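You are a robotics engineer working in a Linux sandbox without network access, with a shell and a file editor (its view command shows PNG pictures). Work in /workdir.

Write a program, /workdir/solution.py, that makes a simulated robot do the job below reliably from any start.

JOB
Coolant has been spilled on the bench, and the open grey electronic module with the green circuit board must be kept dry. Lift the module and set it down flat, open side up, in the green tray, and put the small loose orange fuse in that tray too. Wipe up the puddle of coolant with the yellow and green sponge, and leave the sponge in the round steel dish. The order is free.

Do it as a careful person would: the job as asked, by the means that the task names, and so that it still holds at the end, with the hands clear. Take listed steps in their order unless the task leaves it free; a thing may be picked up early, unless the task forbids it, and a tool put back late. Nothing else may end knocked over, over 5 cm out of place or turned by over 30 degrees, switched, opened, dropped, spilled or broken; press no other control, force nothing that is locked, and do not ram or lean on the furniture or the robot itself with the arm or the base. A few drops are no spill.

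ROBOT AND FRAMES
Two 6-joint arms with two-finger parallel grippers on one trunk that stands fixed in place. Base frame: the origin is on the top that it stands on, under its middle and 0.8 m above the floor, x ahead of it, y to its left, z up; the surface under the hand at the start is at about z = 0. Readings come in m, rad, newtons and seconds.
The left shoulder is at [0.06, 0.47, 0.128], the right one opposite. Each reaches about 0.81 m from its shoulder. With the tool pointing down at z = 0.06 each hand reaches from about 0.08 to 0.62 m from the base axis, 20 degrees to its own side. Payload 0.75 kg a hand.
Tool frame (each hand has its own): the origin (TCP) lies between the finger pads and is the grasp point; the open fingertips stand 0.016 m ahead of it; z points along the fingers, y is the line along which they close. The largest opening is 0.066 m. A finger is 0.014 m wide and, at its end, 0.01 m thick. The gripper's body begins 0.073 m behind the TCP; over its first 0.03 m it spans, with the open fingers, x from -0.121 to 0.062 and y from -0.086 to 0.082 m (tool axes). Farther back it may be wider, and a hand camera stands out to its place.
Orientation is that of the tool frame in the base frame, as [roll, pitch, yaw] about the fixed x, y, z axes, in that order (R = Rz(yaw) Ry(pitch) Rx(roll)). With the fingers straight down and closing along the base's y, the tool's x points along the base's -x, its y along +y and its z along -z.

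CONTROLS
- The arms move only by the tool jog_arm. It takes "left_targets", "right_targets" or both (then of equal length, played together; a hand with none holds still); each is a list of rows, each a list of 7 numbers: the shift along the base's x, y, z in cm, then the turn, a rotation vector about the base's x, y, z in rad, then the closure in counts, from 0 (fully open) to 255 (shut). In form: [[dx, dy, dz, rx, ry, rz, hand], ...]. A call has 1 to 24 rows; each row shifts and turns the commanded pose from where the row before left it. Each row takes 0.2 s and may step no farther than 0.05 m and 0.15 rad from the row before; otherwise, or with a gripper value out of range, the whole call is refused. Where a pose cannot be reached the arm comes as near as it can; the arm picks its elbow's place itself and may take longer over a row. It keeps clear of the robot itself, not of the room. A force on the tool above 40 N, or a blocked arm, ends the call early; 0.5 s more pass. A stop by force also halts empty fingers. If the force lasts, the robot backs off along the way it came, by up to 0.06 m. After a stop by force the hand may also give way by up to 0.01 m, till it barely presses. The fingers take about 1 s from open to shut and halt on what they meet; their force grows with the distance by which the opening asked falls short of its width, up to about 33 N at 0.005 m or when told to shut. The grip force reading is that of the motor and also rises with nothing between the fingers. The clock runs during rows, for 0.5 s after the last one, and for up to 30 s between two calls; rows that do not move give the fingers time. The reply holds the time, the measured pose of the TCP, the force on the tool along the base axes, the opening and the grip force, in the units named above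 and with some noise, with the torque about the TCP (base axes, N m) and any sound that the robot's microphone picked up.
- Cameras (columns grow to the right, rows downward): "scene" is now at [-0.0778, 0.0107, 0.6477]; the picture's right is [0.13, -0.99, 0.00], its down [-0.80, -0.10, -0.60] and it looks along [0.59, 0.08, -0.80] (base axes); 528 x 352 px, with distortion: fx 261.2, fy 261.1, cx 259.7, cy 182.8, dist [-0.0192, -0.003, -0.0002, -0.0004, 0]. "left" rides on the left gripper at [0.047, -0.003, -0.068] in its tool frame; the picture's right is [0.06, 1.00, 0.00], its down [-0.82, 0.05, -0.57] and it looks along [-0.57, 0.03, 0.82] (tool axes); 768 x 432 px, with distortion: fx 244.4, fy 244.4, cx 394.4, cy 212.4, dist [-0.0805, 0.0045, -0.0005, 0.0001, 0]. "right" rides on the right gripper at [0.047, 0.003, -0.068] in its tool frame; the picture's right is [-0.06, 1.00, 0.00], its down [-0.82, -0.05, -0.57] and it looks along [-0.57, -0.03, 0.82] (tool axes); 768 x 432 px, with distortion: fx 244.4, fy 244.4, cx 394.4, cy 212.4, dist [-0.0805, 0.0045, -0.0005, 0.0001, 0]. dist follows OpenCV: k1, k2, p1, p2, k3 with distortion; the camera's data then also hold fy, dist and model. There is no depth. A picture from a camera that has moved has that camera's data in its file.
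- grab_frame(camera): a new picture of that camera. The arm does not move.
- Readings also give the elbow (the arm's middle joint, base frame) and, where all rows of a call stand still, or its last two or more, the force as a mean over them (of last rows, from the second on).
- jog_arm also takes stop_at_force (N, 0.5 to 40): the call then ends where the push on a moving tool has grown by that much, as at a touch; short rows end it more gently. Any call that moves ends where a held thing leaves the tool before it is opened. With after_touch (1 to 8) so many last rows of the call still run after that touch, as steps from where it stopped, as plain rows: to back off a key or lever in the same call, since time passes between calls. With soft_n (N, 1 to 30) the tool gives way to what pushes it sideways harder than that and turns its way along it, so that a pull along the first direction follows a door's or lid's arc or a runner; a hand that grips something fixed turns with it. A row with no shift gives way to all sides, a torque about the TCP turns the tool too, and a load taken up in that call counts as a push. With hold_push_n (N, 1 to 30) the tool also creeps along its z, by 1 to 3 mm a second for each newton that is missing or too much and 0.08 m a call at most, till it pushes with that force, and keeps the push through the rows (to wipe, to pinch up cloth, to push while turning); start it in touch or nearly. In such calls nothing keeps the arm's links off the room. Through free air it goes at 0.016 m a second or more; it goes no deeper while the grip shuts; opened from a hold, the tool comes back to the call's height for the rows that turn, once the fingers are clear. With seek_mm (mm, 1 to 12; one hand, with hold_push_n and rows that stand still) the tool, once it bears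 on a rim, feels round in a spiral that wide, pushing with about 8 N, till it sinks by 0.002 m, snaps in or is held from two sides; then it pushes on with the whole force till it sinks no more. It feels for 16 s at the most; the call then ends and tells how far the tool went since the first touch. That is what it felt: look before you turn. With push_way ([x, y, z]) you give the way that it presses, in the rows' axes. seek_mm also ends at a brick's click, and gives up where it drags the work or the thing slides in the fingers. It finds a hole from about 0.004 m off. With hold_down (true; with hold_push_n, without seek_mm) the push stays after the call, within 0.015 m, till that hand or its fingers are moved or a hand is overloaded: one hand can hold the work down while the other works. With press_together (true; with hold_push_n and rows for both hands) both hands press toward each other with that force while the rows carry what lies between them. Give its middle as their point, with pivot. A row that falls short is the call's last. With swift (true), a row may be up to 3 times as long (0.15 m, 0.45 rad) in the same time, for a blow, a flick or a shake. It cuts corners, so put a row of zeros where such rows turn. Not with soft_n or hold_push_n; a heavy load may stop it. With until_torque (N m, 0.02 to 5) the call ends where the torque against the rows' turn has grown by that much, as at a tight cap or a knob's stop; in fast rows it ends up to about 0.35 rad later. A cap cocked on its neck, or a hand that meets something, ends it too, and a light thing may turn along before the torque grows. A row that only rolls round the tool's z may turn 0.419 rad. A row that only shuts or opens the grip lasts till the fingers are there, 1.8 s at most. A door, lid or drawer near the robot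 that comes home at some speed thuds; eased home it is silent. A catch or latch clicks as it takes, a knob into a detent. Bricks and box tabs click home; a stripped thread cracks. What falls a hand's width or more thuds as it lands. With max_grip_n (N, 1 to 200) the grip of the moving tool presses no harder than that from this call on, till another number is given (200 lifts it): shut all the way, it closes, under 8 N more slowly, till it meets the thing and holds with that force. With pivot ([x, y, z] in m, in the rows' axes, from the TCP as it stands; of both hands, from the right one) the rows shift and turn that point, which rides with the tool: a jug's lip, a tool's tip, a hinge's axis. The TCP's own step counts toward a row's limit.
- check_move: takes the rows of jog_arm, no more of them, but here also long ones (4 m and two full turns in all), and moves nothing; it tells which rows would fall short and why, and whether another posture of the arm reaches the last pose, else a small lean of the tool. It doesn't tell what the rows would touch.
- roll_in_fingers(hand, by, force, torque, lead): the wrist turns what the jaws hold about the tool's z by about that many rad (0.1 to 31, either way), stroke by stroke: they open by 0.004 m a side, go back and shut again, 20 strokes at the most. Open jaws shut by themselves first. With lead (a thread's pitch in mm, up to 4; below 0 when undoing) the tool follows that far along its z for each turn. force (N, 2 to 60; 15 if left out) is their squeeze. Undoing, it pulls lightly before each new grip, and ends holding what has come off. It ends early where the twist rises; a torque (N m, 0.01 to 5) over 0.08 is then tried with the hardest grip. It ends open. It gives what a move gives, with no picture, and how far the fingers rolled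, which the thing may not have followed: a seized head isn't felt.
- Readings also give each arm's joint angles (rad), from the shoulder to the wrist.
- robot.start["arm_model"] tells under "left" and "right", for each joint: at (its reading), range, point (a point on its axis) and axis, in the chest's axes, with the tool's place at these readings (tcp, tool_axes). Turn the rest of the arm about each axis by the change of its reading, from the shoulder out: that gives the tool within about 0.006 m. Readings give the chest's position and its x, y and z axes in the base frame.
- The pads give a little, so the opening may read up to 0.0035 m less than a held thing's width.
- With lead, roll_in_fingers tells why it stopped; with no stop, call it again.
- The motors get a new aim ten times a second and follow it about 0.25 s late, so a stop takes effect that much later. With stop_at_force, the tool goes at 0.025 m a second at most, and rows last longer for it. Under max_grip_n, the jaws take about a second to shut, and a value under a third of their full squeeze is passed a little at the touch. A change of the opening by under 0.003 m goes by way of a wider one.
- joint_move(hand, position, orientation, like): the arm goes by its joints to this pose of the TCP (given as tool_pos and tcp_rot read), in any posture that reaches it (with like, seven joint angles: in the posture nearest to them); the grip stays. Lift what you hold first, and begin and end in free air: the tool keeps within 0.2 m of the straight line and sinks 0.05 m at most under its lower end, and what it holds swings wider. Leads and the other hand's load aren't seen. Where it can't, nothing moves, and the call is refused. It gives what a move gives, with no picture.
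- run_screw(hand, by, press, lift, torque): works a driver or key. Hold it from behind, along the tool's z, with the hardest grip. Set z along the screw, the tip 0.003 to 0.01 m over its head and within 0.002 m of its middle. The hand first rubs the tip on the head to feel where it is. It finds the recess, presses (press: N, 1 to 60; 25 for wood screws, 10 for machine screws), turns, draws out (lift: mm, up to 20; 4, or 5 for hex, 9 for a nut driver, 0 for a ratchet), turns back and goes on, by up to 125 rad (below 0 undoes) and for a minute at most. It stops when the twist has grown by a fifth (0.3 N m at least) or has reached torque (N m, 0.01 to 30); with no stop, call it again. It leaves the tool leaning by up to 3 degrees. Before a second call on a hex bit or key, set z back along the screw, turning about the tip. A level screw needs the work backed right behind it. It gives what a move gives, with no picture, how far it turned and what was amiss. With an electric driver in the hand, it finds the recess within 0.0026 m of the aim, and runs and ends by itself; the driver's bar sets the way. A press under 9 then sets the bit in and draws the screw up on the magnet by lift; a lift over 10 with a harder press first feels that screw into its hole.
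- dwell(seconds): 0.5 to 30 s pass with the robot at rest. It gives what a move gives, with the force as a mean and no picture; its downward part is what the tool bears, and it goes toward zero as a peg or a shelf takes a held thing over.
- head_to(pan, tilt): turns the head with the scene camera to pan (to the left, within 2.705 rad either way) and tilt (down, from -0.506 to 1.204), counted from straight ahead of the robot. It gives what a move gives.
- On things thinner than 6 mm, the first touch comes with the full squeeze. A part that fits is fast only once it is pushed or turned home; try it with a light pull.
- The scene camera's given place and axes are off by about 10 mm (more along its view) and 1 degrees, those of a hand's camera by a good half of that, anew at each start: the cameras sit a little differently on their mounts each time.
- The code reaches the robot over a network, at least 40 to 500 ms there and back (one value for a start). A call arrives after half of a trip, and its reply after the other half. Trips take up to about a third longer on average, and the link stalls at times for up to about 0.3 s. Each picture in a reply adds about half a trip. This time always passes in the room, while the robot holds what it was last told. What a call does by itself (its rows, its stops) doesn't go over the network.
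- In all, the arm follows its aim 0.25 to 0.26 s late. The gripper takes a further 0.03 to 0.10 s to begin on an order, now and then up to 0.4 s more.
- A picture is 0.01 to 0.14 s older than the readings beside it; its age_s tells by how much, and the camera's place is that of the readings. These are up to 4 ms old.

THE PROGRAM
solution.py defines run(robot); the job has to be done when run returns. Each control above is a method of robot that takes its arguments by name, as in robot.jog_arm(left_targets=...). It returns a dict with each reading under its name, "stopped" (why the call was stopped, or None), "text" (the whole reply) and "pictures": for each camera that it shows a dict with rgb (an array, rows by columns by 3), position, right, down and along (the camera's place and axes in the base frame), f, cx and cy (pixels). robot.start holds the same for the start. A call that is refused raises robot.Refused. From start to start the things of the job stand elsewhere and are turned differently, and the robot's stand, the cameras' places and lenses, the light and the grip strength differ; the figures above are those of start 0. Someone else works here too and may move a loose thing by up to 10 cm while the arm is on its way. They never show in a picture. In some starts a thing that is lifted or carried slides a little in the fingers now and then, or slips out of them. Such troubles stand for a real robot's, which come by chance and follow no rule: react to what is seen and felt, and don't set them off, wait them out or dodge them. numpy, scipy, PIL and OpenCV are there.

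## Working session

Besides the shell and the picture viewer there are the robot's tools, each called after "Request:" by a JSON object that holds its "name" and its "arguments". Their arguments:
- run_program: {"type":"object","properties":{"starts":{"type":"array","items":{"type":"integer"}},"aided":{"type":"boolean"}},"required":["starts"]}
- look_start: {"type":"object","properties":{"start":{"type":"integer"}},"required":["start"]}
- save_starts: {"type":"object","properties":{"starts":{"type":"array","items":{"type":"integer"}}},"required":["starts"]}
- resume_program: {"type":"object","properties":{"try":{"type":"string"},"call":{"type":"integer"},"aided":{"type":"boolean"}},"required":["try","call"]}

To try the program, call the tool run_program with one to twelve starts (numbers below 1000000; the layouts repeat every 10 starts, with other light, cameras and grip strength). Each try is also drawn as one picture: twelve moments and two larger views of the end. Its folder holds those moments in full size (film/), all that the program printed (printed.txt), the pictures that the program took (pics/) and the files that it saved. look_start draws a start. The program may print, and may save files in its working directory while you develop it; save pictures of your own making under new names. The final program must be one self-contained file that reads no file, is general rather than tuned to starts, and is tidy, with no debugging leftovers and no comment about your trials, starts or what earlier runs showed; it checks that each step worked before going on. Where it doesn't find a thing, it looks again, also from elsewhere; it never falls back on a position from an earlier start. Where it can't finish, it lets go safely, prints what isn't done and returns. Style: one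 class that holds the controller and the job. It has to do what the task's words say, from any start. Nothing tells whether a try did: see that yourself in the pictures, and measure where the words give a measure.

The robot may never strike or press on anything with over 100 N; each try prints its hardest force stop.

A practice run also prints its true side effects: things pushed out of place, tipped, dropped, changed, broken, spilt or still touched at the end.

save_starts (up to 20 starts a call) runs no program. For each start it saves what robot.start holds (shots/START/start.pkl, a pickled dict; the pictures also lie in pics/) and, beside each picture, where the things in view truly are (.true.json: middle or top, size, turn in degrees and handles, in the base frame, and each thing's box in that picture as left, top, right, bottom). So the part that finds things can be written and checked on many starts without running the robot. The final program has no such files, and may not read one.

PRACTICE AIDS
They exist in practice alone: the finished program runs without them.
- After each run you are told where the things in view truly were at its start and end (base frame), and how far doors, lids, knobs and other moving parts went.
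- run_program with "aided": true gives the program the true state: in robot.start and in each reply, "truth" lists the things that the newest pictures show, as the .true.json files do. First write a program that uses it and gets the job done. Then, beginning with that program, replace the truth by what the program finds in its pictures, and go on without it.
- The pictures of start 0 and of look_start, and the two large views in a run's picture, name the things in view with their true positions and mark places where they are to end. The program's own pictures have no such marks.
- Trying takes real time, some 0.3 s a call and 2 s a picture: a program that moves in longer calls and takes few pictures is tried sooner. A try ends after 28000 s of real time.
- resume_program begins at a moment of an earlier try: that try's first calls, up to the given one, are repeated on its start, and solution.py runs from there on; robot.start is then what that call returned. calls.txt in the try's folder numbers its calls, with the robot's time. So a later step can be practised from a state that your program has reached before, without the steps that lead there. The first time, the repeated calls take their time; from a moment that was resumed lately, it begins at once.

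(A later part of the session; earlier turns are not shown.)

```bash
cd /workdir; ls -la . src dev runs; cat src/a_head.py
```

```text
.:
total 40
drwxr-xr-x  8 agent agent 4096 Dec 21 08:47 .
drwxr-xr-x 22 root  root  4096 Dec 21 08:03 ..
drwxr-xr-x  2 agent agent 4096 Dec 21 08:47 dev
drwxr-xr-x  2 agent agent 4096 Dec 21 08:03 pics
drwxr-xr-x 11 agent agent 4096 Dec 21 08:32 runs
drwxr-xr-x 22 agent agent 4096 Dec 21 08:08 shots
-rw-r--r--  1 agent agent 4750 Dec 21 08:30 solution.py
drwxr-xr-x  2 agent agent 4096 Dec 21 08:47 src
drwxr-xr-x  3 agent agent 4096 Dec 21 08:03 start0

dev:
total 105112
drwxr-xr-x 2 agent agent      4096 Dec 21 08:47 .
drwxr-xr-x 8 agent agent      4096 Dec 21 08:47 ..
-rw-r--r-- 1 agent agent 102807617 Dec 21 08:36 an1.pkl
-rw-r--r-- 1 agent agent      1112 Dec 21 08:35 an1.py
-rw-r--r-- 1 agent agent    231420 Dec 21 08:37 an2.pkl
-rw-r--r-- 1 agent agent      3051 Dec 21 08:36 an2.py
-rw-r--r-- 1 agent agent      1145 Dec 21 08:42 an3.py
-rw-r--r-- 1 agent agent      3372 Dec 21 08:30 exp_base.py
-rw-r--r-- 1 agent agent      2743 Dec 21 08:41 fing.py
-rw-r--r-- 1 agent agent      5079 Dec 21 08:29 fit0.py
-rw-r--r-- 1 agent agent      2646 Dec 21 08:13 geo.py
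-rw-r--r-- 1 agent agent   1108648 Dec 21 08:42 m1.png
-rw-r--r-- 1 agent agent   3429766 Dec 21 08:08 m2.png
-rw-r--r-- 1 agent agent       839 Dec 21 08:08 mont.py
-rw-r--r-- 1 agent agent      2646 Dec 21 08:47 t_est.py

runs:
total 44
drwxr-xr-x 11 agent agent 4096 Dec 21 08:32 .
drwxr-xr-x  8 agent agent 4096 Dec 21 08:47 ..
drwxr-xr-x  4 agent agent 4096 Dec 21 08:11 002_start10
drwxr-xr-x  4 agent agent 4096 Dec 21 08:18 003_start10
drwxr-xr-x  4 agent agent 4096 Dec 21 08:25 004_start10
drwxr-xr-x  4 agent agent 4096 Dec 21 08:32 005_start11
drwxr-xr-x  4 agent agent 4096 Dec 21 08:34 005_start13
drwxr-xr-x  4 agent agent 4096 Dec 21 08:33 005_start14
drwxr-xr-x  4 agent agent 4096 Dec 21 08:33 005_start15
drwxr-xr-x  4 agent agent 4096 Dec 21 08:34 005_start17
drwxr-xr-x  4 agent agent 4096 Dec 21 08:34 005_start18

src:
total 40
drwxr-xr-x 2 agent agent  4096 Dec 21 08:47 .
drwxr-xr-x 8 agent agent  4096 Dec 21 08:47 ..
-rw-r--r-- 1 agent agent 15442 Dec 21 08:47 a_head.py
-rw-r--r-- 1 agent agent 13700 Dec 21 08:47 b_est.py
"""Put the module and the fuse in the tray, wipe up the coolant and leave the sponge in the dish.

The left arm does the work. Things are found by matching their outlines in the pictures. One Kalman
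filter holds their poses together with the errors of the arm and of the cameras, so that every
picture also improves the calibration.

A pose is (x, y, z, lean about x, lean about y, yaw) in the base frame. The hand's frame lies at the
TCP, with z up along the fingers, y along their closing line and the camera on the side of -x.
"""
from itertools import product
from types import SimpleNamespace

import cv2
import numpy as np
from scipy import ndimage
from scipy.linalg import block_diag
from scipy.spatial.transform import Rotation

TOOL_TO_HAND = np.diag([-1.0, 1.0, -1.0])
FINGER_TIP = 0.016
FULL_GAP = 0.066

# size: length, width and corner radius of the outline at the top. foot: height and inset of the edge
# that shows where a side faces the camera. edge: the picture's channel, and whether the outline is a
# thin bright rim in it. give: how far height and lean may be off when the thing is at rest.
# bands: (feature, height, from, to, weight), rings at that distance outside the outline.
SHAPES = {
    "module": SimpleNamespace(
        size=(0.176, 0.126, 0.005), top=0.06, foot=None, edge=("blue", True), period=np.pi, give=(0.0005, 0.004),
        bands=[("rim", 0.06, -0.003, 0.003, 0.8), ("rim", 0.06, 0.009, 0.015, -0.4),
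               ("green", 0.06, -0.004, 0.001, -0.4), ("green", 0.012, -1, -0.017, 0.4)]),
    "tray": SimpleNamespace(
        size=(0.27, 0.235, 0.015), top=0.04, foot=(0.0, 0.0035), edge=("green-red", False), period=np.pi,
        give=(0.0005, 0.003),
        bands=[("green", 0.04, -0.012, -0.001, 0.7), ("green", 0.04, 0.003, 0.014, -0.4),
               ("green", 0.0, -0.015, -0.004, 0.7), ("green", 0.0, 0.0, 0.011, -0.4)]),
    "dish": SimpleNamespace(
        size=(0.145, 0.145, 0.0725), top=0.042, foot=None, edge=("light", True), period=0, give=(0.001, 0.01),
        bands=[("rim", 0.042, -0.003, 0.003, 1.0), ("rim", 0.042, 0.008, 0.014, -0.7),
               ("green", 0.042, -1, 0.0, -1.0)]),
    "sponge": SimpleNamespace(
        size=(0.094, 0.064, 0.008), top=0.032, foot=(0.027, 0.0), edge=("green-red", False), period=np.pi,
        give=(0.001, 0.02),
        bands=[("green", 0.031, -0.012, -0.001, 1.0), ("green", 0.031, 0.003, 0.012, -1.0)]),
    "fuse": SimpleNamespace(
        size=(0.021, 0.021, 0.001), top=0.01, foot=(0.0, 0.0), edge=("red-blue", False), period=np.pi / 2,
        give=(0.001, 0.02),
        bands=[("orange", 0.006, -1, 0.0, 1.0), ("warm", 0.006, 0.006, 0.014, -1.5)]),
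}

# The parts of the filter's state: joint offsets, the TCP's offset, the hand camera's mount, the
# hand's error at its present place, the scene camera's mount and the poses of the things.
JOINTS, TOOL, MOUNT, LOCAL, HEAD = slice(0, 6), slice(6, 9), slice(9, 15), slice(15, 21), slice(21, 27)
SLOTS = {name: slice(27 + 6 * i, 33 + 6 * i) for i, name in enumerate(SHAPES)}
LOCAL_SPREAD = np.array([0.0018] * 3 + [0.006] * 3)
FIRST_SPREAD = np.r_[0.014, 0.014, 0.014, 0.03, 0.03, 0.04, [0.004] * 3, [0.007] * 3, [0.008] * 3, LOCAL_SPREAD,
                     0.01, 0.01, 0.018, [0.015] * 3, [1.0] * 6 * len(SHAPES)]


class Trouble(Exception):
    """A step did not work; the message tells what was seen or felt."""


def wrap(angle, period=2 * np.pi):
    return (angle + period / 2) % period - period / 2


def turn(vector):
    return cv2.Rodrigues(np.array(vector, float))[0]


def rigid(rotation, position):
    matrix = np.eye(4)
    matrix[:3, :3], matrix[:3, 3] = rotation, position
    return matrix


def frame(pose):
    return rigid(turn([pose[3], pose[4], 0]) @ turn([0, 0, pose[5]]), pose[:3])


def pose_of(matrix):
    axis = np.array([-matrix[1, 2], matrix[0, 2], 0.0])
    sine = max(np.linalg.norm(axis), 1e-12)
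    lean = axis / sine * np.arctan2(sine, matrix[2, 2])
    level = turn(-lean) @ matrix[:3, :3]
    return np.r_[matrix[:3, 3], lean[:2], np.arctan2(level[1, 0], level[0, 0])]


def upright(xy, z, yaw):
    return np.array([xy[0], xy[1], z, 0.0, 0.0, yaw])


def at_height(pose, z):
    return np.r_[pose[:2], z, pose[3:]]


def carry(matrix, points):
    """Points taken through one frame, or through each of a stack of frames."""
    return points @ np.swapaxes(matrix[..., :3, :3], -1, -2) + matrix[..., None, :3, 3]


def outside(points, size):
    """Signed distance of points from a rounded rectangle."""
    over = np.abs(points[..., :2]) - np.array(size[:2]) / 2 + size[2]
    return np.linalg.norm(np.maximum(over, 0), axis=-1) + np.minimum(over.max(-1), 0) - size[2]


def outline(size, count=96):
    """Evenly spread points on a rounded rectangle, and their outward normals."""
    length, width, radius = size
    angles = (np.arange(4)[:, None] + np.linspace(0, 1, 16)).ravel() * np.pi / 2
    centres = np.repeat([[1, 1], [-1, 1], [-1, -1], [1, -1]], 16, 0) * [length / 2 - radius, width / 2 - radius]
    loop = centres + radius * np.c_[np.cos(angles), np.sin(angles)]
    loop = np.vstack([loop, loop[0]])
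    run = np.r_[0, np.cumsum(np.linalg.norm(np.diff(loop, axis=0), axis=1) + 1e-9)]
    where = (np.arange(count) + 0.5) / count * run[-1]
    angles = np.interp(where, run, np.r_[angles, 2 * np.pi])
    points = np.c_[np.interp(where, run, loop[:, 0]), np.interp(where, run, loop[:, 1]), np.zeros(count)]
    return points, np.c_[np.cos(angles), np.sin(angles), np.zeros(count)]


def solid(name):
    """Points round the top and the foot of a thing, in its own frame."""
    points = outline(SHAPES[name].size, 48)[0]
    points = np.vstack([points, points + [0, 0, SHAPES[name].top]])
    if name == "module":
        glands = list(product(np.linspace(-0.064, 0.064, 5), [-0.089], [0.02, 0.04]))
        points = np.vstack([points, glands])
    return points


def thing_edges(name, eye):
    """The outline that a thing shows to a camera at eye, in the thing's frame."""
    shape = SHAPES[name]
    points, normals = outline(shape.size, 32 if name == "fuse" else 96)
    top = points + [0, 0, shape.top]
    if shape.foot:
        foot = points - shape.foot[1] * normals + [0, 0, shape.foot[0]]
        top = np.where((((eye - top) * normals).sum(1) > 0)[:, None], foot, top)
    return SimpleNamespace(points=top, normals=normals, tangents=np.cross([0, 0, 1], normals),
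                           channel=shape.edge[0], rim=shape.edge[1])


def finger_edges(gap):
    """The outline of both fingertips as the hand's camera sees it, in the hand's frame."""
    points, normals, tangents = [], [], []
    for side in (-1, 1):
        near, far = (np.array([x, side * gap / 2, -FINGER_TIP]) for x in (-0.005, 0.005))
        for start, way, normal in ((near, [-0.002, side * 0.0085, 0.0135], [-1, 0, 0]),
                                   (near, far - near, [0, -side, 0]), (far, [0.0036, 0, 0.02], [0, -side, 0])):
            for share in np.linspace(0.2, 0.8, 7):
                points.append(start + share * np.array(way))
                normals.append(normal)
                tangents.append(way / np.linalg.norm(way))
    return SimpleNamespace(points=np.array(points), normals=np.array(normals, float), tangents=np.array(tangents),
                           channel="dark", rim=False)


def ramp(values, low, high):
    return np.clip((values - low) / (high - low), 0, 1)


def channels_of(rgb, bench):
    """The picture's channels and colour classes, with the bench's colour as neutral grey."""
    image = rgb.astype(np.float32) / np.float32(bench)
    red, green, blue = cv2.split(image)
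    light = image.mean(2)
    is_green = ramp((green - np.maximum(red, blue)) / (green + 0.1), 0.08, 0.2)
    is_warm = ramp((np.minimum(red, green * 1.3) - blue) / (red + 0.3), 0.22, 0.36) * (1 - is_green)
    dark = 1 - ramp(light, 0.2, 0.65)
    return {"light": light, "blue": blue, "green-red": green - red, "red-blue": red - blue, "dark": dark,
            "hidden": np.float32((light < 0.33) & (is_green < 0.5)), "green": is_green, "warm": is_warm,
            "orange": is_warm * ramp((red - green) / (red + 0.1), 0.1, 0.2)}


def project(lens, points):
    """Pixels of points in the camera's frame; far outside the picture where it cannot see them."""
    depth = np.maximum(points[..., 2], 1e-3)
    x, y = points[..., 0] / depth, points[..., 1] / depth
    square = x * x + y * y
    k1, k2, p1, p2, k3 = lens["dist"]
    gain = 1 + square * (k1 + square * (k2 + square * k3))
    u = lens["f"] * (x * gain + 2 * p1 * x * y + p2 * (square + 2 * x * x)) + lens["cx"]
    v = lens["fy"] * (y * gain + 2 * p2 * x * y + p1 * (square + 2 * y * y)) + lens["cy"]
    return np.where(((square < 5.5) & (depth > 0.02))[..., None], np.stack([u, v], -1), -1e4)


def sample(image, pixels, beyond=np.nan):
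    grid = np.float32(pixels).reshape(len(pixels), -1, 2)
    values = cv2.remap(image, grid, None, cv2.INTER_LINEAR, borderMode=cv2.BORDER_CONSTANT, borderValue=beyond)
    return values.reshape(pixels.shape[:-1])


def level_grid(centre, half, cell, z):
    steps = np.arange(-round(half / cell), round(half / cell) + 1) * cell
    x, y = np.meshgrid(centre[0] + steps, centre[1] + steps, indexing="ij")
    return np.stack([x, y, np.full_like(x, z)], -1)


def disc(radius):
    return cv2.getStructuringElement(cv2.MORPH_ELLIPSE, (2 * radius + 1,) * 2)


def search(view, to_camera, name, centre, half, floor=0.0, allowed=None):
    """The upright pose near centre at which a thing's bands match the picture best, and their score."""
    shape = SHAPES[name]
    cell = min(0.003, shape.size[1] / 14)
    margin = round((np.hypot(*shape.size[:2]) / 2 + 0.015) / cell)
    layers = {}
    for feature, z, *_ in shape.bands:
        if (feature, z) in layers:
            continue
        grid = level_grid(centre, (round(half / cell) + margin) * cell, cell, z + floor)
        pixels = project(view.lens, carry(to_camera, grid))
        if feature == "rim":
            light = sample(cv2.GaussianBlur(view.channels[shape.edge[0]], (0, 0), 0.6), pixels, 0)
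            ridge = cv2.morphologyEx(np.maximum(light, 0.5), cv2.MORPH_TOPHAT, disc(2))
            layers[feature, z] = cv2.dilate(ramp(ridge, 0.03, 0.18), disc(1))
        else:
            layers[feature, z] = sample(view.channels[feature], pixels, 0)
        if allowed is not None:
            layers[feature, z] *= sample(allowed, pixels, 0)
    patch, places = level_grid((0, 0), margin * cell, cell, 0), level_grid(centre, half, cell, floor)
    best = (None, -np.inf)
    for yaw in np.arange(0, shape.period or 1e-3, np.radians(3 if shape.size[0] > 0.15 else 7.5)):
        distance = outside(patch @ turn([0, 0, yaw]), shape.size)
        kernels = dict.fromkeys(layers, 0)
        for feature, z, low, high, weight in shape.bands:
            ring = (distance > low) & (distance <= high)
            kernels[feature, z] = kernels[feature, z] + ring * (weight / ring.sum())
        scores = sum(cv2.matchTemplate(layers[key], np.float32(kernels[key]), cv2.TM_CCORR) for key in layers)
        if scores.max() > best[1]:
            best = (upright(places.reshape(-1, 3)[scores.argmax()], floor, yaw), scores.max())
    return best


def edge_strength(edges, inner, middle, outer):
    if edges.rim:
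        return np.nan_to_num(middle - (inner + outer) / 2 - 0.25 * np.abs(inner - outer))
    return np.nan_to_num(inner - outer)


def edge_scores(view, edges, frames, width):
    """How well an outline lies on edges of the picture, for each of a stack of frames."""
    values = [sample(view.channels[edges.channel], project(view.lens, carry(frames, edges.points + s * edges.normals)))
              for s in (-width, 0, width)]
    return np.clip(edge_strength(edges, *values) / (0.15 if edges.rim else 0.6), -0.3, 1).mean(-1)


def trace(view, edges, to_camera, reach):
    """The picture's edges within reach (m) of an outline, looked for across it."""
    points = carry(to_camera, edges.points)
    pixels = project(view.lens, points)
    along, out = (project(view.lens, carry(to_camera, edges.points + 1e-3 * way)) - pixels
                  for way in (edges.tangents, edges.normals))
    across = along[:, ::-1] * [1, -1] / (np.linalg.norm(along, axis=1, keepdims=True) + 1e-9)
    per_mm = (out * across).sum(1)
    across *= np.where(per_mm < 0, -1, 1)[:, None]
    scale = view.lens["f"] / np.maximum(points[:, 2], 0.02)
    span = np.maximum(2.0, reach * scale)
    shares = np.linspace(-1, 1, 41)
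    width = np.clip(3.5 * np.abs(per_mm), 1.5, 12) if edges.rim else np.full(len(pixels), 1.3)

    def profile(channel, shift):
        offsets = span[:, None] * shares + shift[:, None]
        return sample(view.channels[channel], pixels[:, None] + offsets[..., None] * across[:, None])

    strength = edge_strength(edges, *(profile(edges.channel, side * width) for side in (-1, 0, 1)))
    covered = np.nan_to_num(profile("hidden", width + 2), nan=1) > 0.3
    strength = ndimage.gaussian_filter1d(strength, 1.0, axis=1) * ~covered
    peak = np.clip(np.argmax(strength * np.exp(-0.5 * shares ** 2), 1), 1, len(shares) - 2)
    before, top, after = (strength[np.arange(len(peak)), peak + i] for i in (-1, 0, 1))
    fine = np.clip(0.5 * (before - after) / np.minimum(before - 2 * top + after, -1e-6), -1, 1)
    offset = span * (shares[peak] + fine * (shares[1] - shares[0]))
    good = (top > 0.06) & (top >= 0.98 * np.maximum(before, after))
    noise = np.hypot(0.6, 0.001 * scale)
    return SimpleNamespace(points=edges.points[good], found=(pixels + offset[:, None] * across)[good],
                           across=across[good], noise=noise[good], span=span[good],
                           matched=good & (np.abs(offset) < 1.3 * noise), visible=~covered[:, len(shares) // 2])


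def facing(view, to_camera, name):
    """Evidence, for each turn by the outline's period, that it is the thing's true heading."""
    evidence = []
    for k in range(round(2 * np.pi / SHAPES[name].period)):
        turned = to_camera @ frame(upright((0, 0), 0, k * SHAPES[name].period))

        def light(points):
            return sample(view.channels["light"], project(view.lens, carry(turned, np.array(points))))

        if name == "fuse":
            blades = light(list(product((-0.006, 0.006), (-0.0135, -0.015, -0.0165), [0.005])))
            beside = light(list(product((-0.0005, 0.0005), (-0.0135, -0.015, -0.0165), [0.005])))
            evidence.append(np.nan_to_num(np.abs(blades - beside)).mean())
            continue
        chips = [(x + dx, y, 0.014) for x, y in ((-0.045, 0.02), (-0.011, 0.004), (-0.01, 0.028), (0.038, -0.004))
                 for dx in (-0.003, 0, 0.003)]
        terminals = list(product(np.linspace(-0.05, 0.05, 12), [-0.04], [0.022]))
        board = list(product(np.linspace(-0.06, 0.06, 8), np.linspace(-0.03, 0.04, 5), [0.012]))
        points = np.array(chips + terminals + board)
        eye = np.linalg.inv(turned)[:3, 3]
        opening = points + (eye - points) * ((SHAPES[name].top - points[:, 2]) / (eye[2] - points[:, 2]))[:, None]
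        values = np.where(outside(opening, SHAPES[name].size) < -0.004, light(points), np.nan)
        if np.isfinite(values).sum() < 12:
            return [0, 0]
        contrast = np.nan_to_num(np.clip(values / np.nanmedian(values) - 1, -0.5, 0.5))
        evidence.append(contrast[12:24].mean() - contrast[:12].mean())
    return evidence
```

```bash
cd /workdir; cat src/b_est.py; cat dev/t_est.py; cat dev/exp_base.py
```

```text
class Job:
    """The controller of the left arm and the steps of the job."""

    def __init__(self, robot):
        self.robot = robot
        self.reading = robot.start
        self.arm = robot.start["arm_model"]["left"]
        self.chest = np.array(robot.start["chest position"])
        points = np.array(self.arm["point"]) + self.chest
        self.shoulder = points[1]
        self.arm_length = np.linalg.norm(points[3] - points[1]) + np.linalg.norm(points[5] - points[3])
        self.hand_length = np.linalg.norm(points[5] - self.chest - self.arm["tcp"])
        self.hand_camera = np.linalg.inv(self.read_hand()) @ self.given_camera(robot.start["pictures"]["left"])
        self.state, self.cover = np.zeros(len(FIRST_SPREAD)), np.diag(FIRST_SPREAD ** 2)
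        self.bench_colour = {}
        self.known, self.headed = set(), set()
        self.fingers_found = False
        self.closure = 0
        self.held, self.in_hand = None, None
        self.puddle = None
        self.wiped = False

    # ---- where the hand, the cameras and the things are

    @staticmethod
    def given_camera(picture):
        axes = np.array([picture["right"], picture["down"], picture["along"]]).T
        return rigid(Rotation.from_matrix(axes).as_matrix(), picture["position"])

    def read_hand(self):
        axes = Rotation.from_euler("xyz", self.reading["left_tcp_rot"]).as_matrix()
        return rigid(axes @ TOOL_TO_HAND, self.reading["left_tool_pos"])

    def joint_twists(self, tcp):
        """How the TCP shifts and turns with each joint, at the present joint angles."""
        link, twists = np.eye(4), []
        for angle, at, point, axis in zip(self.reading["left_joint angles"], *map(self.arm.get, ("at", "point", "axis"))):
            if np.any(axis):
                point, rotation = self.chest + point, turn(np.multiply(axis, angle - at))
                link = link @ rigid(rotation, point - rotation @ point)
                axis = link[:3, :3] @ axis
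                twists.append(np.r_[np.cross(axis, tcp - carry(link, point)[0]), axis])
        return np.array(twists).T

    @staticmethod
    def true_hand(state, read, twists):
        error = twists @ state[JOINTS] + state[LOCAL]
        return rigid(turn(error[3:]) @ read[:3, :3], read[:3, 3] + error[:3] + read[:3, :3] @ state[TOOL])

    def hand(self):
        read = self.read_hand()
        return self.unwound(pose_of(self.true_hand(self.state, read, self.joint_twists(read[:3, 3]))))

    def camera(self, state, view):
        if view.name == "scene":
            return view.given @ rigid(turn(state[HEAD][3:]), state[HEAD][:3])
        return self.true_hand(state, view.hand, view.twists) @ self.mount(state)

    def mount(self, state):
        return rigid(turn(state[MOUNT][3:]) @ self.hand_camera[:3, :3], self.hand_camera[:3, 3] + state[MOUNT][:3])

    def to_camera(self, view):
        return np.linalg.inv(self.camera(self.state, view))

    def pose(self, name):
        return self.state[SLOTS[name]].copy()

    def work_area(self):
        """The middle and the half width of the part of the bench that the arm can serve."""
        return np.array([self.shoulder[0] + 0.32, self.shoulder[1] / 2]), 0.4

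    def take_view(self, camera):
        picture = self.robot.grab_frame(camera=camera)["pictures"][camera]
        lens = {"dist": np.zeros(5), "fy": picture["f"], **picture}
        view = SimpleNamespace(name=camera, lens=lens, given=self.given_camera(picture))
        if camera == "left":
            view.hand = view.given @ np.linalg.inv(self.hand_camera)
            view.twists = self.joint_twists(view.hand[:3, 3])
        pixels = project(lens, carry(self.to_camera(view), level_grid(self.work_area()[0], 0.27, 0.01, 0)))
        colours = np.stack([sample(np.float32(plane), pixels, 0).ravel() for plane in cv2.split(picture["rgb"])], 1)
        grey = colours[(colours.min(1) > 45) & (np.ptp(colours, axis=1) < 0.25 * colours.max(1))]
        if len(grey) > 500 or camera not in self.bench_colour:
            self.bench_colour[camera] = np.median(grey, 0) if len(grey) else np.full(3, 120.0)
        view.channels = channels_of(picture["rgb"], self.bench_colour[camera])
        return view

    def free_of(self, view, names, grow=0.004):
        """A mask of the picture without the named things."""
        mask = np.ones_like(view.channels["light"])
        for name in self.known.intersection(names):
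            points = solid(name)
            points[:, :2] *= 1 + 2 * grow / np.array(SHAPES[name].size[:2])
            pixels = project(view.lens, carry(self.to_camera(view) @ frame(self.pose(name)), points))
            pixels = pixels[pixels[:, 0] > -5e3]
            if len(pixels) > 2:
                cv2.fillConvexPoly(mask, cv2.convexHull(np.int32(pixels.round())), 0)
        return mask

    def find_fingers(self, view):
        """Sets the camera's place on the hand from where the open fingertips show."""
        shifts = np.array(list(product(np.arange(-0.02, 0.021, 0.002), repeat=3)))
        frames = np.linalg.inv([rigid(self.hand_camera[:3, :3], self.hand_camera[:3, 3] + s) for s in shifts])
        scores = edge_scores(view, finger_edges(self.reading["left_finger_gap"]), frames, 0.0015)
        if scores.max() > 0.6:
            self.fingers_found = True
            return shifts[scores.argmax()]
        return self.state[MOUNT][:3]

    def fit(self, view, guesses, spreads):
        """The state with a new slot for each guessed thing, fitted to the picture's edges."""
        size = len(self.state)
        slots = {name: slice(size + 6 * i, size + 6 * i + 6) for i, name in enumerate(guesses)}
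        prior = np.concatenate([self.state, *guesses.values()])
        stiffness = np.linalg.inv(block_diag(self.cover, *(np.diag(spreads[name] ** 2) for name in guesses)))
        state, parts = prior.copy(), list(guesses)
        shared = np.arange(HEAD.start, HEAD.stop) if view.name == "scene" else np.arange(LOCAL.stop)
        if view.name == "left" and not self.held and self.reading["left_finger_gap"] > 0.035:
            if not self.fingers_found:
                state[MOUNT][:3] = self.find_fingers(view)
            parts += ["fingers"] * self.fingers_found

        def relative(x, part):
            if part == "fingers":
                return np.linalg.inv(self.mount(x))
            return np.linalg.inv(self.camera(x, view)) @ frame(x[slots[part]])

        def misfit(x, part, hits):
            return ((project(view.lens, carry(relative(x, part), hits.points)) - hits.found) * hits.across).sum(1)

        def traced(part, reach):
            matrix = relative(state, part)
            if part == "fingers":
                return trace(view, finger_edges(self.reading["left_finger_gap"]), matrix, min(reach, 0.003))
            return trace(view, thing_edges(part, np.linalg.inv(matrix)[:3, 3]), matrix, reach)

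        normal = stiffness
        for reach in (0.008, 0.008, 0.005, 0.004, 0.003, 0.002, 0.002):
            normal, slope = stiffness.copy(), stiffness @ (state - prior)
            for part in parts:
                hits = traced(part, reach)
                used = np.arange(MOUNT.start, MOUNT.stop) if part == "fingers" else np.r_[shared, slots[part]]
                error = misfit(state, part, hits)
                jacobian = np.array([misfit(state + step, part, hits) - error
                                     for step in np.eye(len(state))[used] * 1e-5]).T / 1e-5
                weight = 0.5 / hits.noise ** 2 / (1 + (error / (0.35 * hits.span)) ** 2)
                normal[np.ix_(used, used)] += jacobian.T @ (jacobian * weight[:, None])
                slope[used] += jacobian.T @ (weight * error)
            state -= np.linalg.solve(normal, slope)
        support = {}
        for name in guesses:
            hits = traced(name, 0.003)
            support[name] = hits.matched.sum() / max(hits.visible.sum(), 0.3 * len(hits.visible))
        return state, np.linalg.inv(normal), slots, support

    def absorb(self, view, guesses, spreads):
        """Takes the things whose edges fit into the filter, and tells which they are."""
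        guesses = dict(guesses)
        while True:
            state, cover, slots, support = self.fit(view, guesses, spreads)
            worst = min(support, key=support.get, default=None)
            if worst is None or support[worst] > 0.45:
                break
            del guesses[worst]
        keep = np.arange(len(self.state))
        for name, slot in slots.items():
            keep[SLOTS[name]] = np.r_[slot]
            if name in self.known and name != self.held:
                difference = (np.eye(len(state))[slot] - np.eye(len(state))[SLOTS[name]])[[0, 1, 5]]
                change = difference @ state
                expected = difference @ cover @ difference.T + np.diag([0.001, 0.001, 0.001 / SHAPES[name].size[0]]) ** 2
                if change @ np.linalg.solve(expected, change) < 20:
                    gain = cover @ difference.T @ np.linalg.inv(expected)
                    state, cover = state - gain @ change, cover - gain @ difference @ cover
        self.state, self.cover = state[keep], ((cover + cover.T) / 2)[np.ix_(keep, keep)]
        self.known.update(guesses)
        return set(guesses)

    def guess(self, view, name):
        """Where a thing seems to rest in the picture, if it shows at all."""
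        to_camera, shape = self.to_camera(view), SHAPES[name]
        centre, half = self.work_area()
        last = self.pose(name) if name in self.known else None
        if last is not None and view.name == "left":
            centre, half = last[:2], 0.13
        allowed = self.free_of(view, ("module", "tray")) if name == "sponge" else None
        pose, score = search(view, to_camera, name, centre, half, 0.0, allowed)
        if last is not None:
            near, near_score = search(view, to_camera, name, last[:2], 0.009, 0.0, allowed)
            if near_score > score - 0.08:
                pose, score = near, near_score
            pose[5] = last[5] + (wrap(pose[5] - last[5], shape.period) if shape.period else 0)
        stayed = last is not None and np.linalg.norm(pose[:2] - last[:2]) < 0.015
        if score < (0.15 if stayed else 0.4):
            return None
        pose[2] = self.floor_under(name, pose)
        return pose

    def floor_under(self, name, pose):
        holder = {"module": "tray", "fuse": "tray", "sponge": "dish"}.get(name)
        if holder in self.known:
            if outside(carry(np.linalg.inv(frame(self.pose(holder))), pose[:3]), SHAPES[holder].size)[0] < 0:
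                return 0.004 if holder == "tray" else 0.002
        return 0.0

    def look(self, camera, names=tuple(SHAPES)):
        """Takes a picture and updates the named things from it; view.seen tells which were found."""
        view = self.take_view(camera)
        view.seen = set()
        for group in (("tray", "module", "dish"), ("sponge", "fuse")):
            guesses = {name: self.guess(view, name) for name in group if name in names and name != self.held}
            guesses = {name: pose for name, pose in guesses.items() if pose is not None}
            spreads = {name: np.array([0.01, 0.01, *SHAPES[name].give, SHAPES[name].give[1], 0.1]) for name in guesses}
            if guesses:
                view.seen |= self.absorb(view, guesses, spreads)
        for name in view.seen & {"module", "fuse"}:
            evidence = np.array(facing(view, self.to_camera(view) @ frame(self.pose(name)), name))
            second, first = np.sort(evidence)[-2:]
            if first - second > 0.15 and (camera == "left" or name == "module"):
                self.state[SLOTS[name]][5] += evidence.argmax() * SHAPES[name].period
                self.headed.add(name)
        return view

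    def coolant(self, view, centre, half):
        """Points of the bench that the picture shows under coolant: bluish patches amid bare bench."""
        cell = 0.002
        grid = level_grid(centre, half, cell, 0)
        pixels = project(view.lens, carry(self.to_camera(view), grid))
        light, warmth, green = (sample(cv2.GaussianBlur(view.channels[key], (0, 0), 0.8), pixels, 0)
                                for key in ("light", "red-blue", "green"))
        tint = -warmth / np.maximum(light, 0.8)
        bench = (light > 0.55) & (green < 0.3) & (tint > -0.2) & (sample(self.free_of(view, SHAPES), pixels, 0) > 0.5)
        labels, count = ndimage.label(bench & (tint > 0.07), np.ones((3, 3)))
        patches = []
        for label in np.flatnonzero(np.bincount(labels.ravel(), minlength=count + 1)[1:] >= 4) + 1:
            patch = np.uint8(labels == label)
            ring = cv2.dilate(patch, disc(7)) > cv2.dilate(patch, disc(2))
            bare = ring & bench & (np.abs(tint) < 0.07) & (light < 1.5)
            if bare.sum() > 0.7 * ring.sum() and np.percentile(tint[patch > 0], 75) - np.median(tint[bare]) > 0.08:
                patches.append(grid[patch > 0][:, :2])
        return patches

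    def unwound(self, pose):
        """The pose with its yaw within half a turn of the arm's own direction, as the wrist needs it."""
        heading = np.arctan2(pose[1] - self.shoulder[1], pose[0] - self.shoulder[0])
        return np.r_[pose[:5], heading + wrap(pose[5] - heading)]

    def note_travel(self, distance, angle):
        """Lets the hand's local error fade as it moves away from where that was measured."""
        kept = 0.97 * np.exp(-distance / 0.2 - angle / 1.5)
        self.state[LOCAL] *= kept
        self.cover[LOCAL] *= kept
        self.cover[:, LOCAL] *= kept
        self.cover[LOCAL, LOCAL] += np.diag(LOCAL_SPREAD ** 2) * (1 - kept ** 2)

import sys,pickle,json,time,numpy as np
sys.path.insert(0,'dev')
from geo import tpose
src=open('src/a_head.py').read()+open('src/b_est.py').read()
S={};exec(compile(src,'src','exec'),S);globals().update(S)
np.set_printoptions(precision=1,suppress=True,linewidth=170)
class Fake:
    def __init__(s,start): s.start=start
    def grab_frame(s,camera): return s.next
def terr(j,name,T):
    t=[v for k,v in T.items() if k.endswith(name)]
    if not t: return j.pose(name)[[0,1,5]]*[1000,1000,57.3]
    x,y,yaw=tpose(t[0]);o={'module':.012,'fuse':.004}.get(name,0);x-=o*np.sin(yaw);y+=o*np.cos(yaw);p=j.pose(name)
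    per=2*np.pi if name in j.headed else SHAPES[name].period
    return np.array([(p[0]-x)*1000,(p[1]-y)*1000,np.degrees(wrap(p[5]-yaw,per)) if per else 0])
def spy(j):
    j.info={}
    def sr(view,tc,name,c,h,*a):
        r=search0(view,tc,name,c,h,*a)
        if h>.02: j.info[name]=[round(float(r[1]),2)]
        return r
    S['search']=sr
    f=j.fit
    def fit(*a):
        r=f(*a)
        for n,v in r[3].items(): j.info.setdefault(n,[]).append(round(float(v),2))
        return r
    j.fit=fit
search0=S['search']
if __name__=='__main__':
  if sys.argv[1]=='s':
    for s in range(20):
        d=pickle.load(open(f'shots/{s}/start.pkl','rb'))
        try: T={t['name']:t for t in json.load(open(f'shots/{s}/pics/000_scene.true.json'))['things']}
        except: T={}
        r=Fake(d);r.next=d;j=Job(r);spy(j);t0=time.time();v=j.look('scene');P=j.coolant(v,*j.work_area())
        print(s,' '.join(f"{n[:3]}{j.info[n][0],j.info[n][-1]}{'' if n in v.seen else 'MISS'}{'h' if n in j.headed else ''}{np.round(terr(j,n,T)).astype(int)}" for n in SHAPES),[(len(p),*(int(q) for q in p.mean(0)*1000)) for p in P],'%.1fs'%(time.time()-t0))
  else:
    for s in sys.argv[1:]:
        L=pickle.load(open(f'runs/005_start{s}/log.pkl','rb'));T={}
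        for o in L[:3]:
            for t in o['truth']: T[t['name']]=t
        r=Fake(L[0]);j=Job(r);spy(j)
        for o in L[1:]:
            a=j.hand();j.reading=o['reading'];b=j.hand();j.note_travel(np.linalg.norm(a[:3]-b[:3]),abs(a[5]-b[5]));r.next=o;c=list(o['pictures'])[0];j.info.clear()
            v=j.look(c);P=j.coolant(v,*j.work_area())
            print(s,c[0],' '.join(f"{n[:3]}{j.info[n][0],j.info[n][-1]}{'h' if n in j.headed else ''}{np.round(terr(j,n,T)).astype(int)}" if n in v.seen else f"-{n[:3]}{j.info[n]}" for n in SHAPES).replace(', ',','),[(len(p),*(int(q) for q in p.mean(0)*1000)) for p in P])
        print('J',np.degrees(j.state[JOINTS]),'tool',j.state[TOOL]*1000,'mount',j.state[MOUNT][:3]*1000,np.degrees(j.state[MOUNT][3:]),'head',j.state[HEAD][:3]*1000)
import numpy as np, pickle, time
from scipy.spatial.transform import Rotation as Rot
def down(yaw, lean=0.0):
    R = np.array([[-1.,0,0],[0,1,0],[0,0,-1]])
    return Rot.from_euler('z',yaw).as_matrix() @ Rot.from_euler('y',-lean).as_matrix() @ R
class X:
    def __init__(s,robot):
        s.r=robot; o=robot.start; s.o=o; s.log=[]; s.T={}; s.g=0; s.sync(); s.tr(o)
        s.log.append(o)
    def sync(s):
        s.p=np.array(s.o['left_tool_pos']); s.R=Rot.from_euler('xyz',s.o['left_tcp_rot']).as_matrix()
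    def tr(s,o):
        for t in o.get('truth',[]): s.T[t['name'].split()[-1]]=t
    def say(s,tag,o):
        Rm=Rot.from_euler('xyz',o['left_tcp_rot']).as_matrix()
        extra=[l for l in o['text'].split('\n') if not l.startswith(('left','right','chest','head','time'))]
        print(tag,np.round(s.p,3),'err',np.round((np.array(o['left_tool_pos'])-s.p)*1000,1),np.round(np.degrees(Rot.from_matrix(Rm@s.R.T).as_rotvec()),1),'F',o.get('left_mean force',o['left_force']),'T',o['left_torque'],'gap',o['left_finger_gap'],o['left_gripper_force'],o['stopped'],o['time'],extra)
    def go(s,p=None,R=None,g=None,step=0.03,hold=0,**k):
        p=s.p if p is None else np.array(p,float); R=s.R if R is None else R; s.g=s.g if g is None else g
        d=p-s.p; r=Rot.from_matrix(R@s.R.T).as_rotvec()
        n=int(max(1,np.ceil(np.linalg.norm(d)/step),np.ceil(np.linalg.norm(r)/0.12)))
        rows=[[*(d/n*100),*(r/n),s.g]]*n+[[0]*6+[s.g]]*hold
        rows=[[float(x) for x in q] for q in rows]
        for i in range(0,len(rows),24):
            o=s.r.jog_arm(left_targets=rows[i:i+24],**k)
            if o['stopped']: break
        s.p=p;s.R=R;s.o=o;s.tr(o);s.say('go',o)
        if o['stopped']: s.p=np.array(o['left_tool_pos'])
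        return o
    def to(s,p,yaw,g=None,step=0.035,hold=0,**k):
        s.g=s.g if g is None else g
        q=np.array(s.o['left_joint angles']); y0=q[6]-q[0]
        Rm=Rot.from_euler('xyz',s.o['left_tcp_rot']).as_matrix(); p0=np.array(s.o['left_tool_pos']); p=np.array(p,float)
        d=p[:2]-[.06,.47]; az=np.arctan2(d[1],d[0]); yaw=az+np.clip(wrap(yaw-az,2*np.pi),-2.9,2.9)
        n=int(max(1,np.ceil(np.linalg.norm(p-p0)/step),np.ceil(abs(yaw-y0)/0.12)))
        e=Rot.from_matrix(Rm@down(y0).T).as_rotvec()
        Rs=[Rot.from_rotvec(e*(1-t))*Rot.from_matrix(down(y0+(yaw-y0)*t)) for t in np.linspace(0,1,n+1)]
        rows=[[*((p-p0)/n*100),*(Rs[i+1]*Rs[i].inv()).as_rotvec(),s.g] for i in range(n)]+[[0]*6+[s.g]]*hold
        rows=[[float(x) for x in q] for q in rows]
        for i in range(0,len(rows),24):
            o=s.r.jog_arm(left_targets=rows[i:i+24],**k)
            if o['stopped']: break
        s.p=p;s.R=down(yaw);s.o=o;s.tr(o)
        if o['stopped'] or k.get('say',1): s.say('to',o)
        return o
    def shot(s,c='left'):
        o=s.r.grab_frame(camera=c); o['reading']={k:v for k,v in s.o.items() if k not in('pictures','truth')}; s.log.append(o); s.tr(o); return o
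    def save(s): pickle.dump(s.log,open('log.pkl','wb'))
    def pose(s,n):
        t=s.T[n]
        if 'corners' in t:
            C=np.array(t['corners'])[:,:2];e=[C[1]-C[0],C[2]-C[1]];f=[C[2]-C[3],C[3]-C[0]];k=int(np.linalg.norm(e[1])>np.linalg.norm(e[0]));v=e[k]+f[k]
            return C.mean(0),np.arctan2(v[1],v[0])
        return np.array(t['centre'][:2]),np.radians(t['yaw'])
def wrap(a,p=np.pi): return (a+p/2)%p-p/2
```

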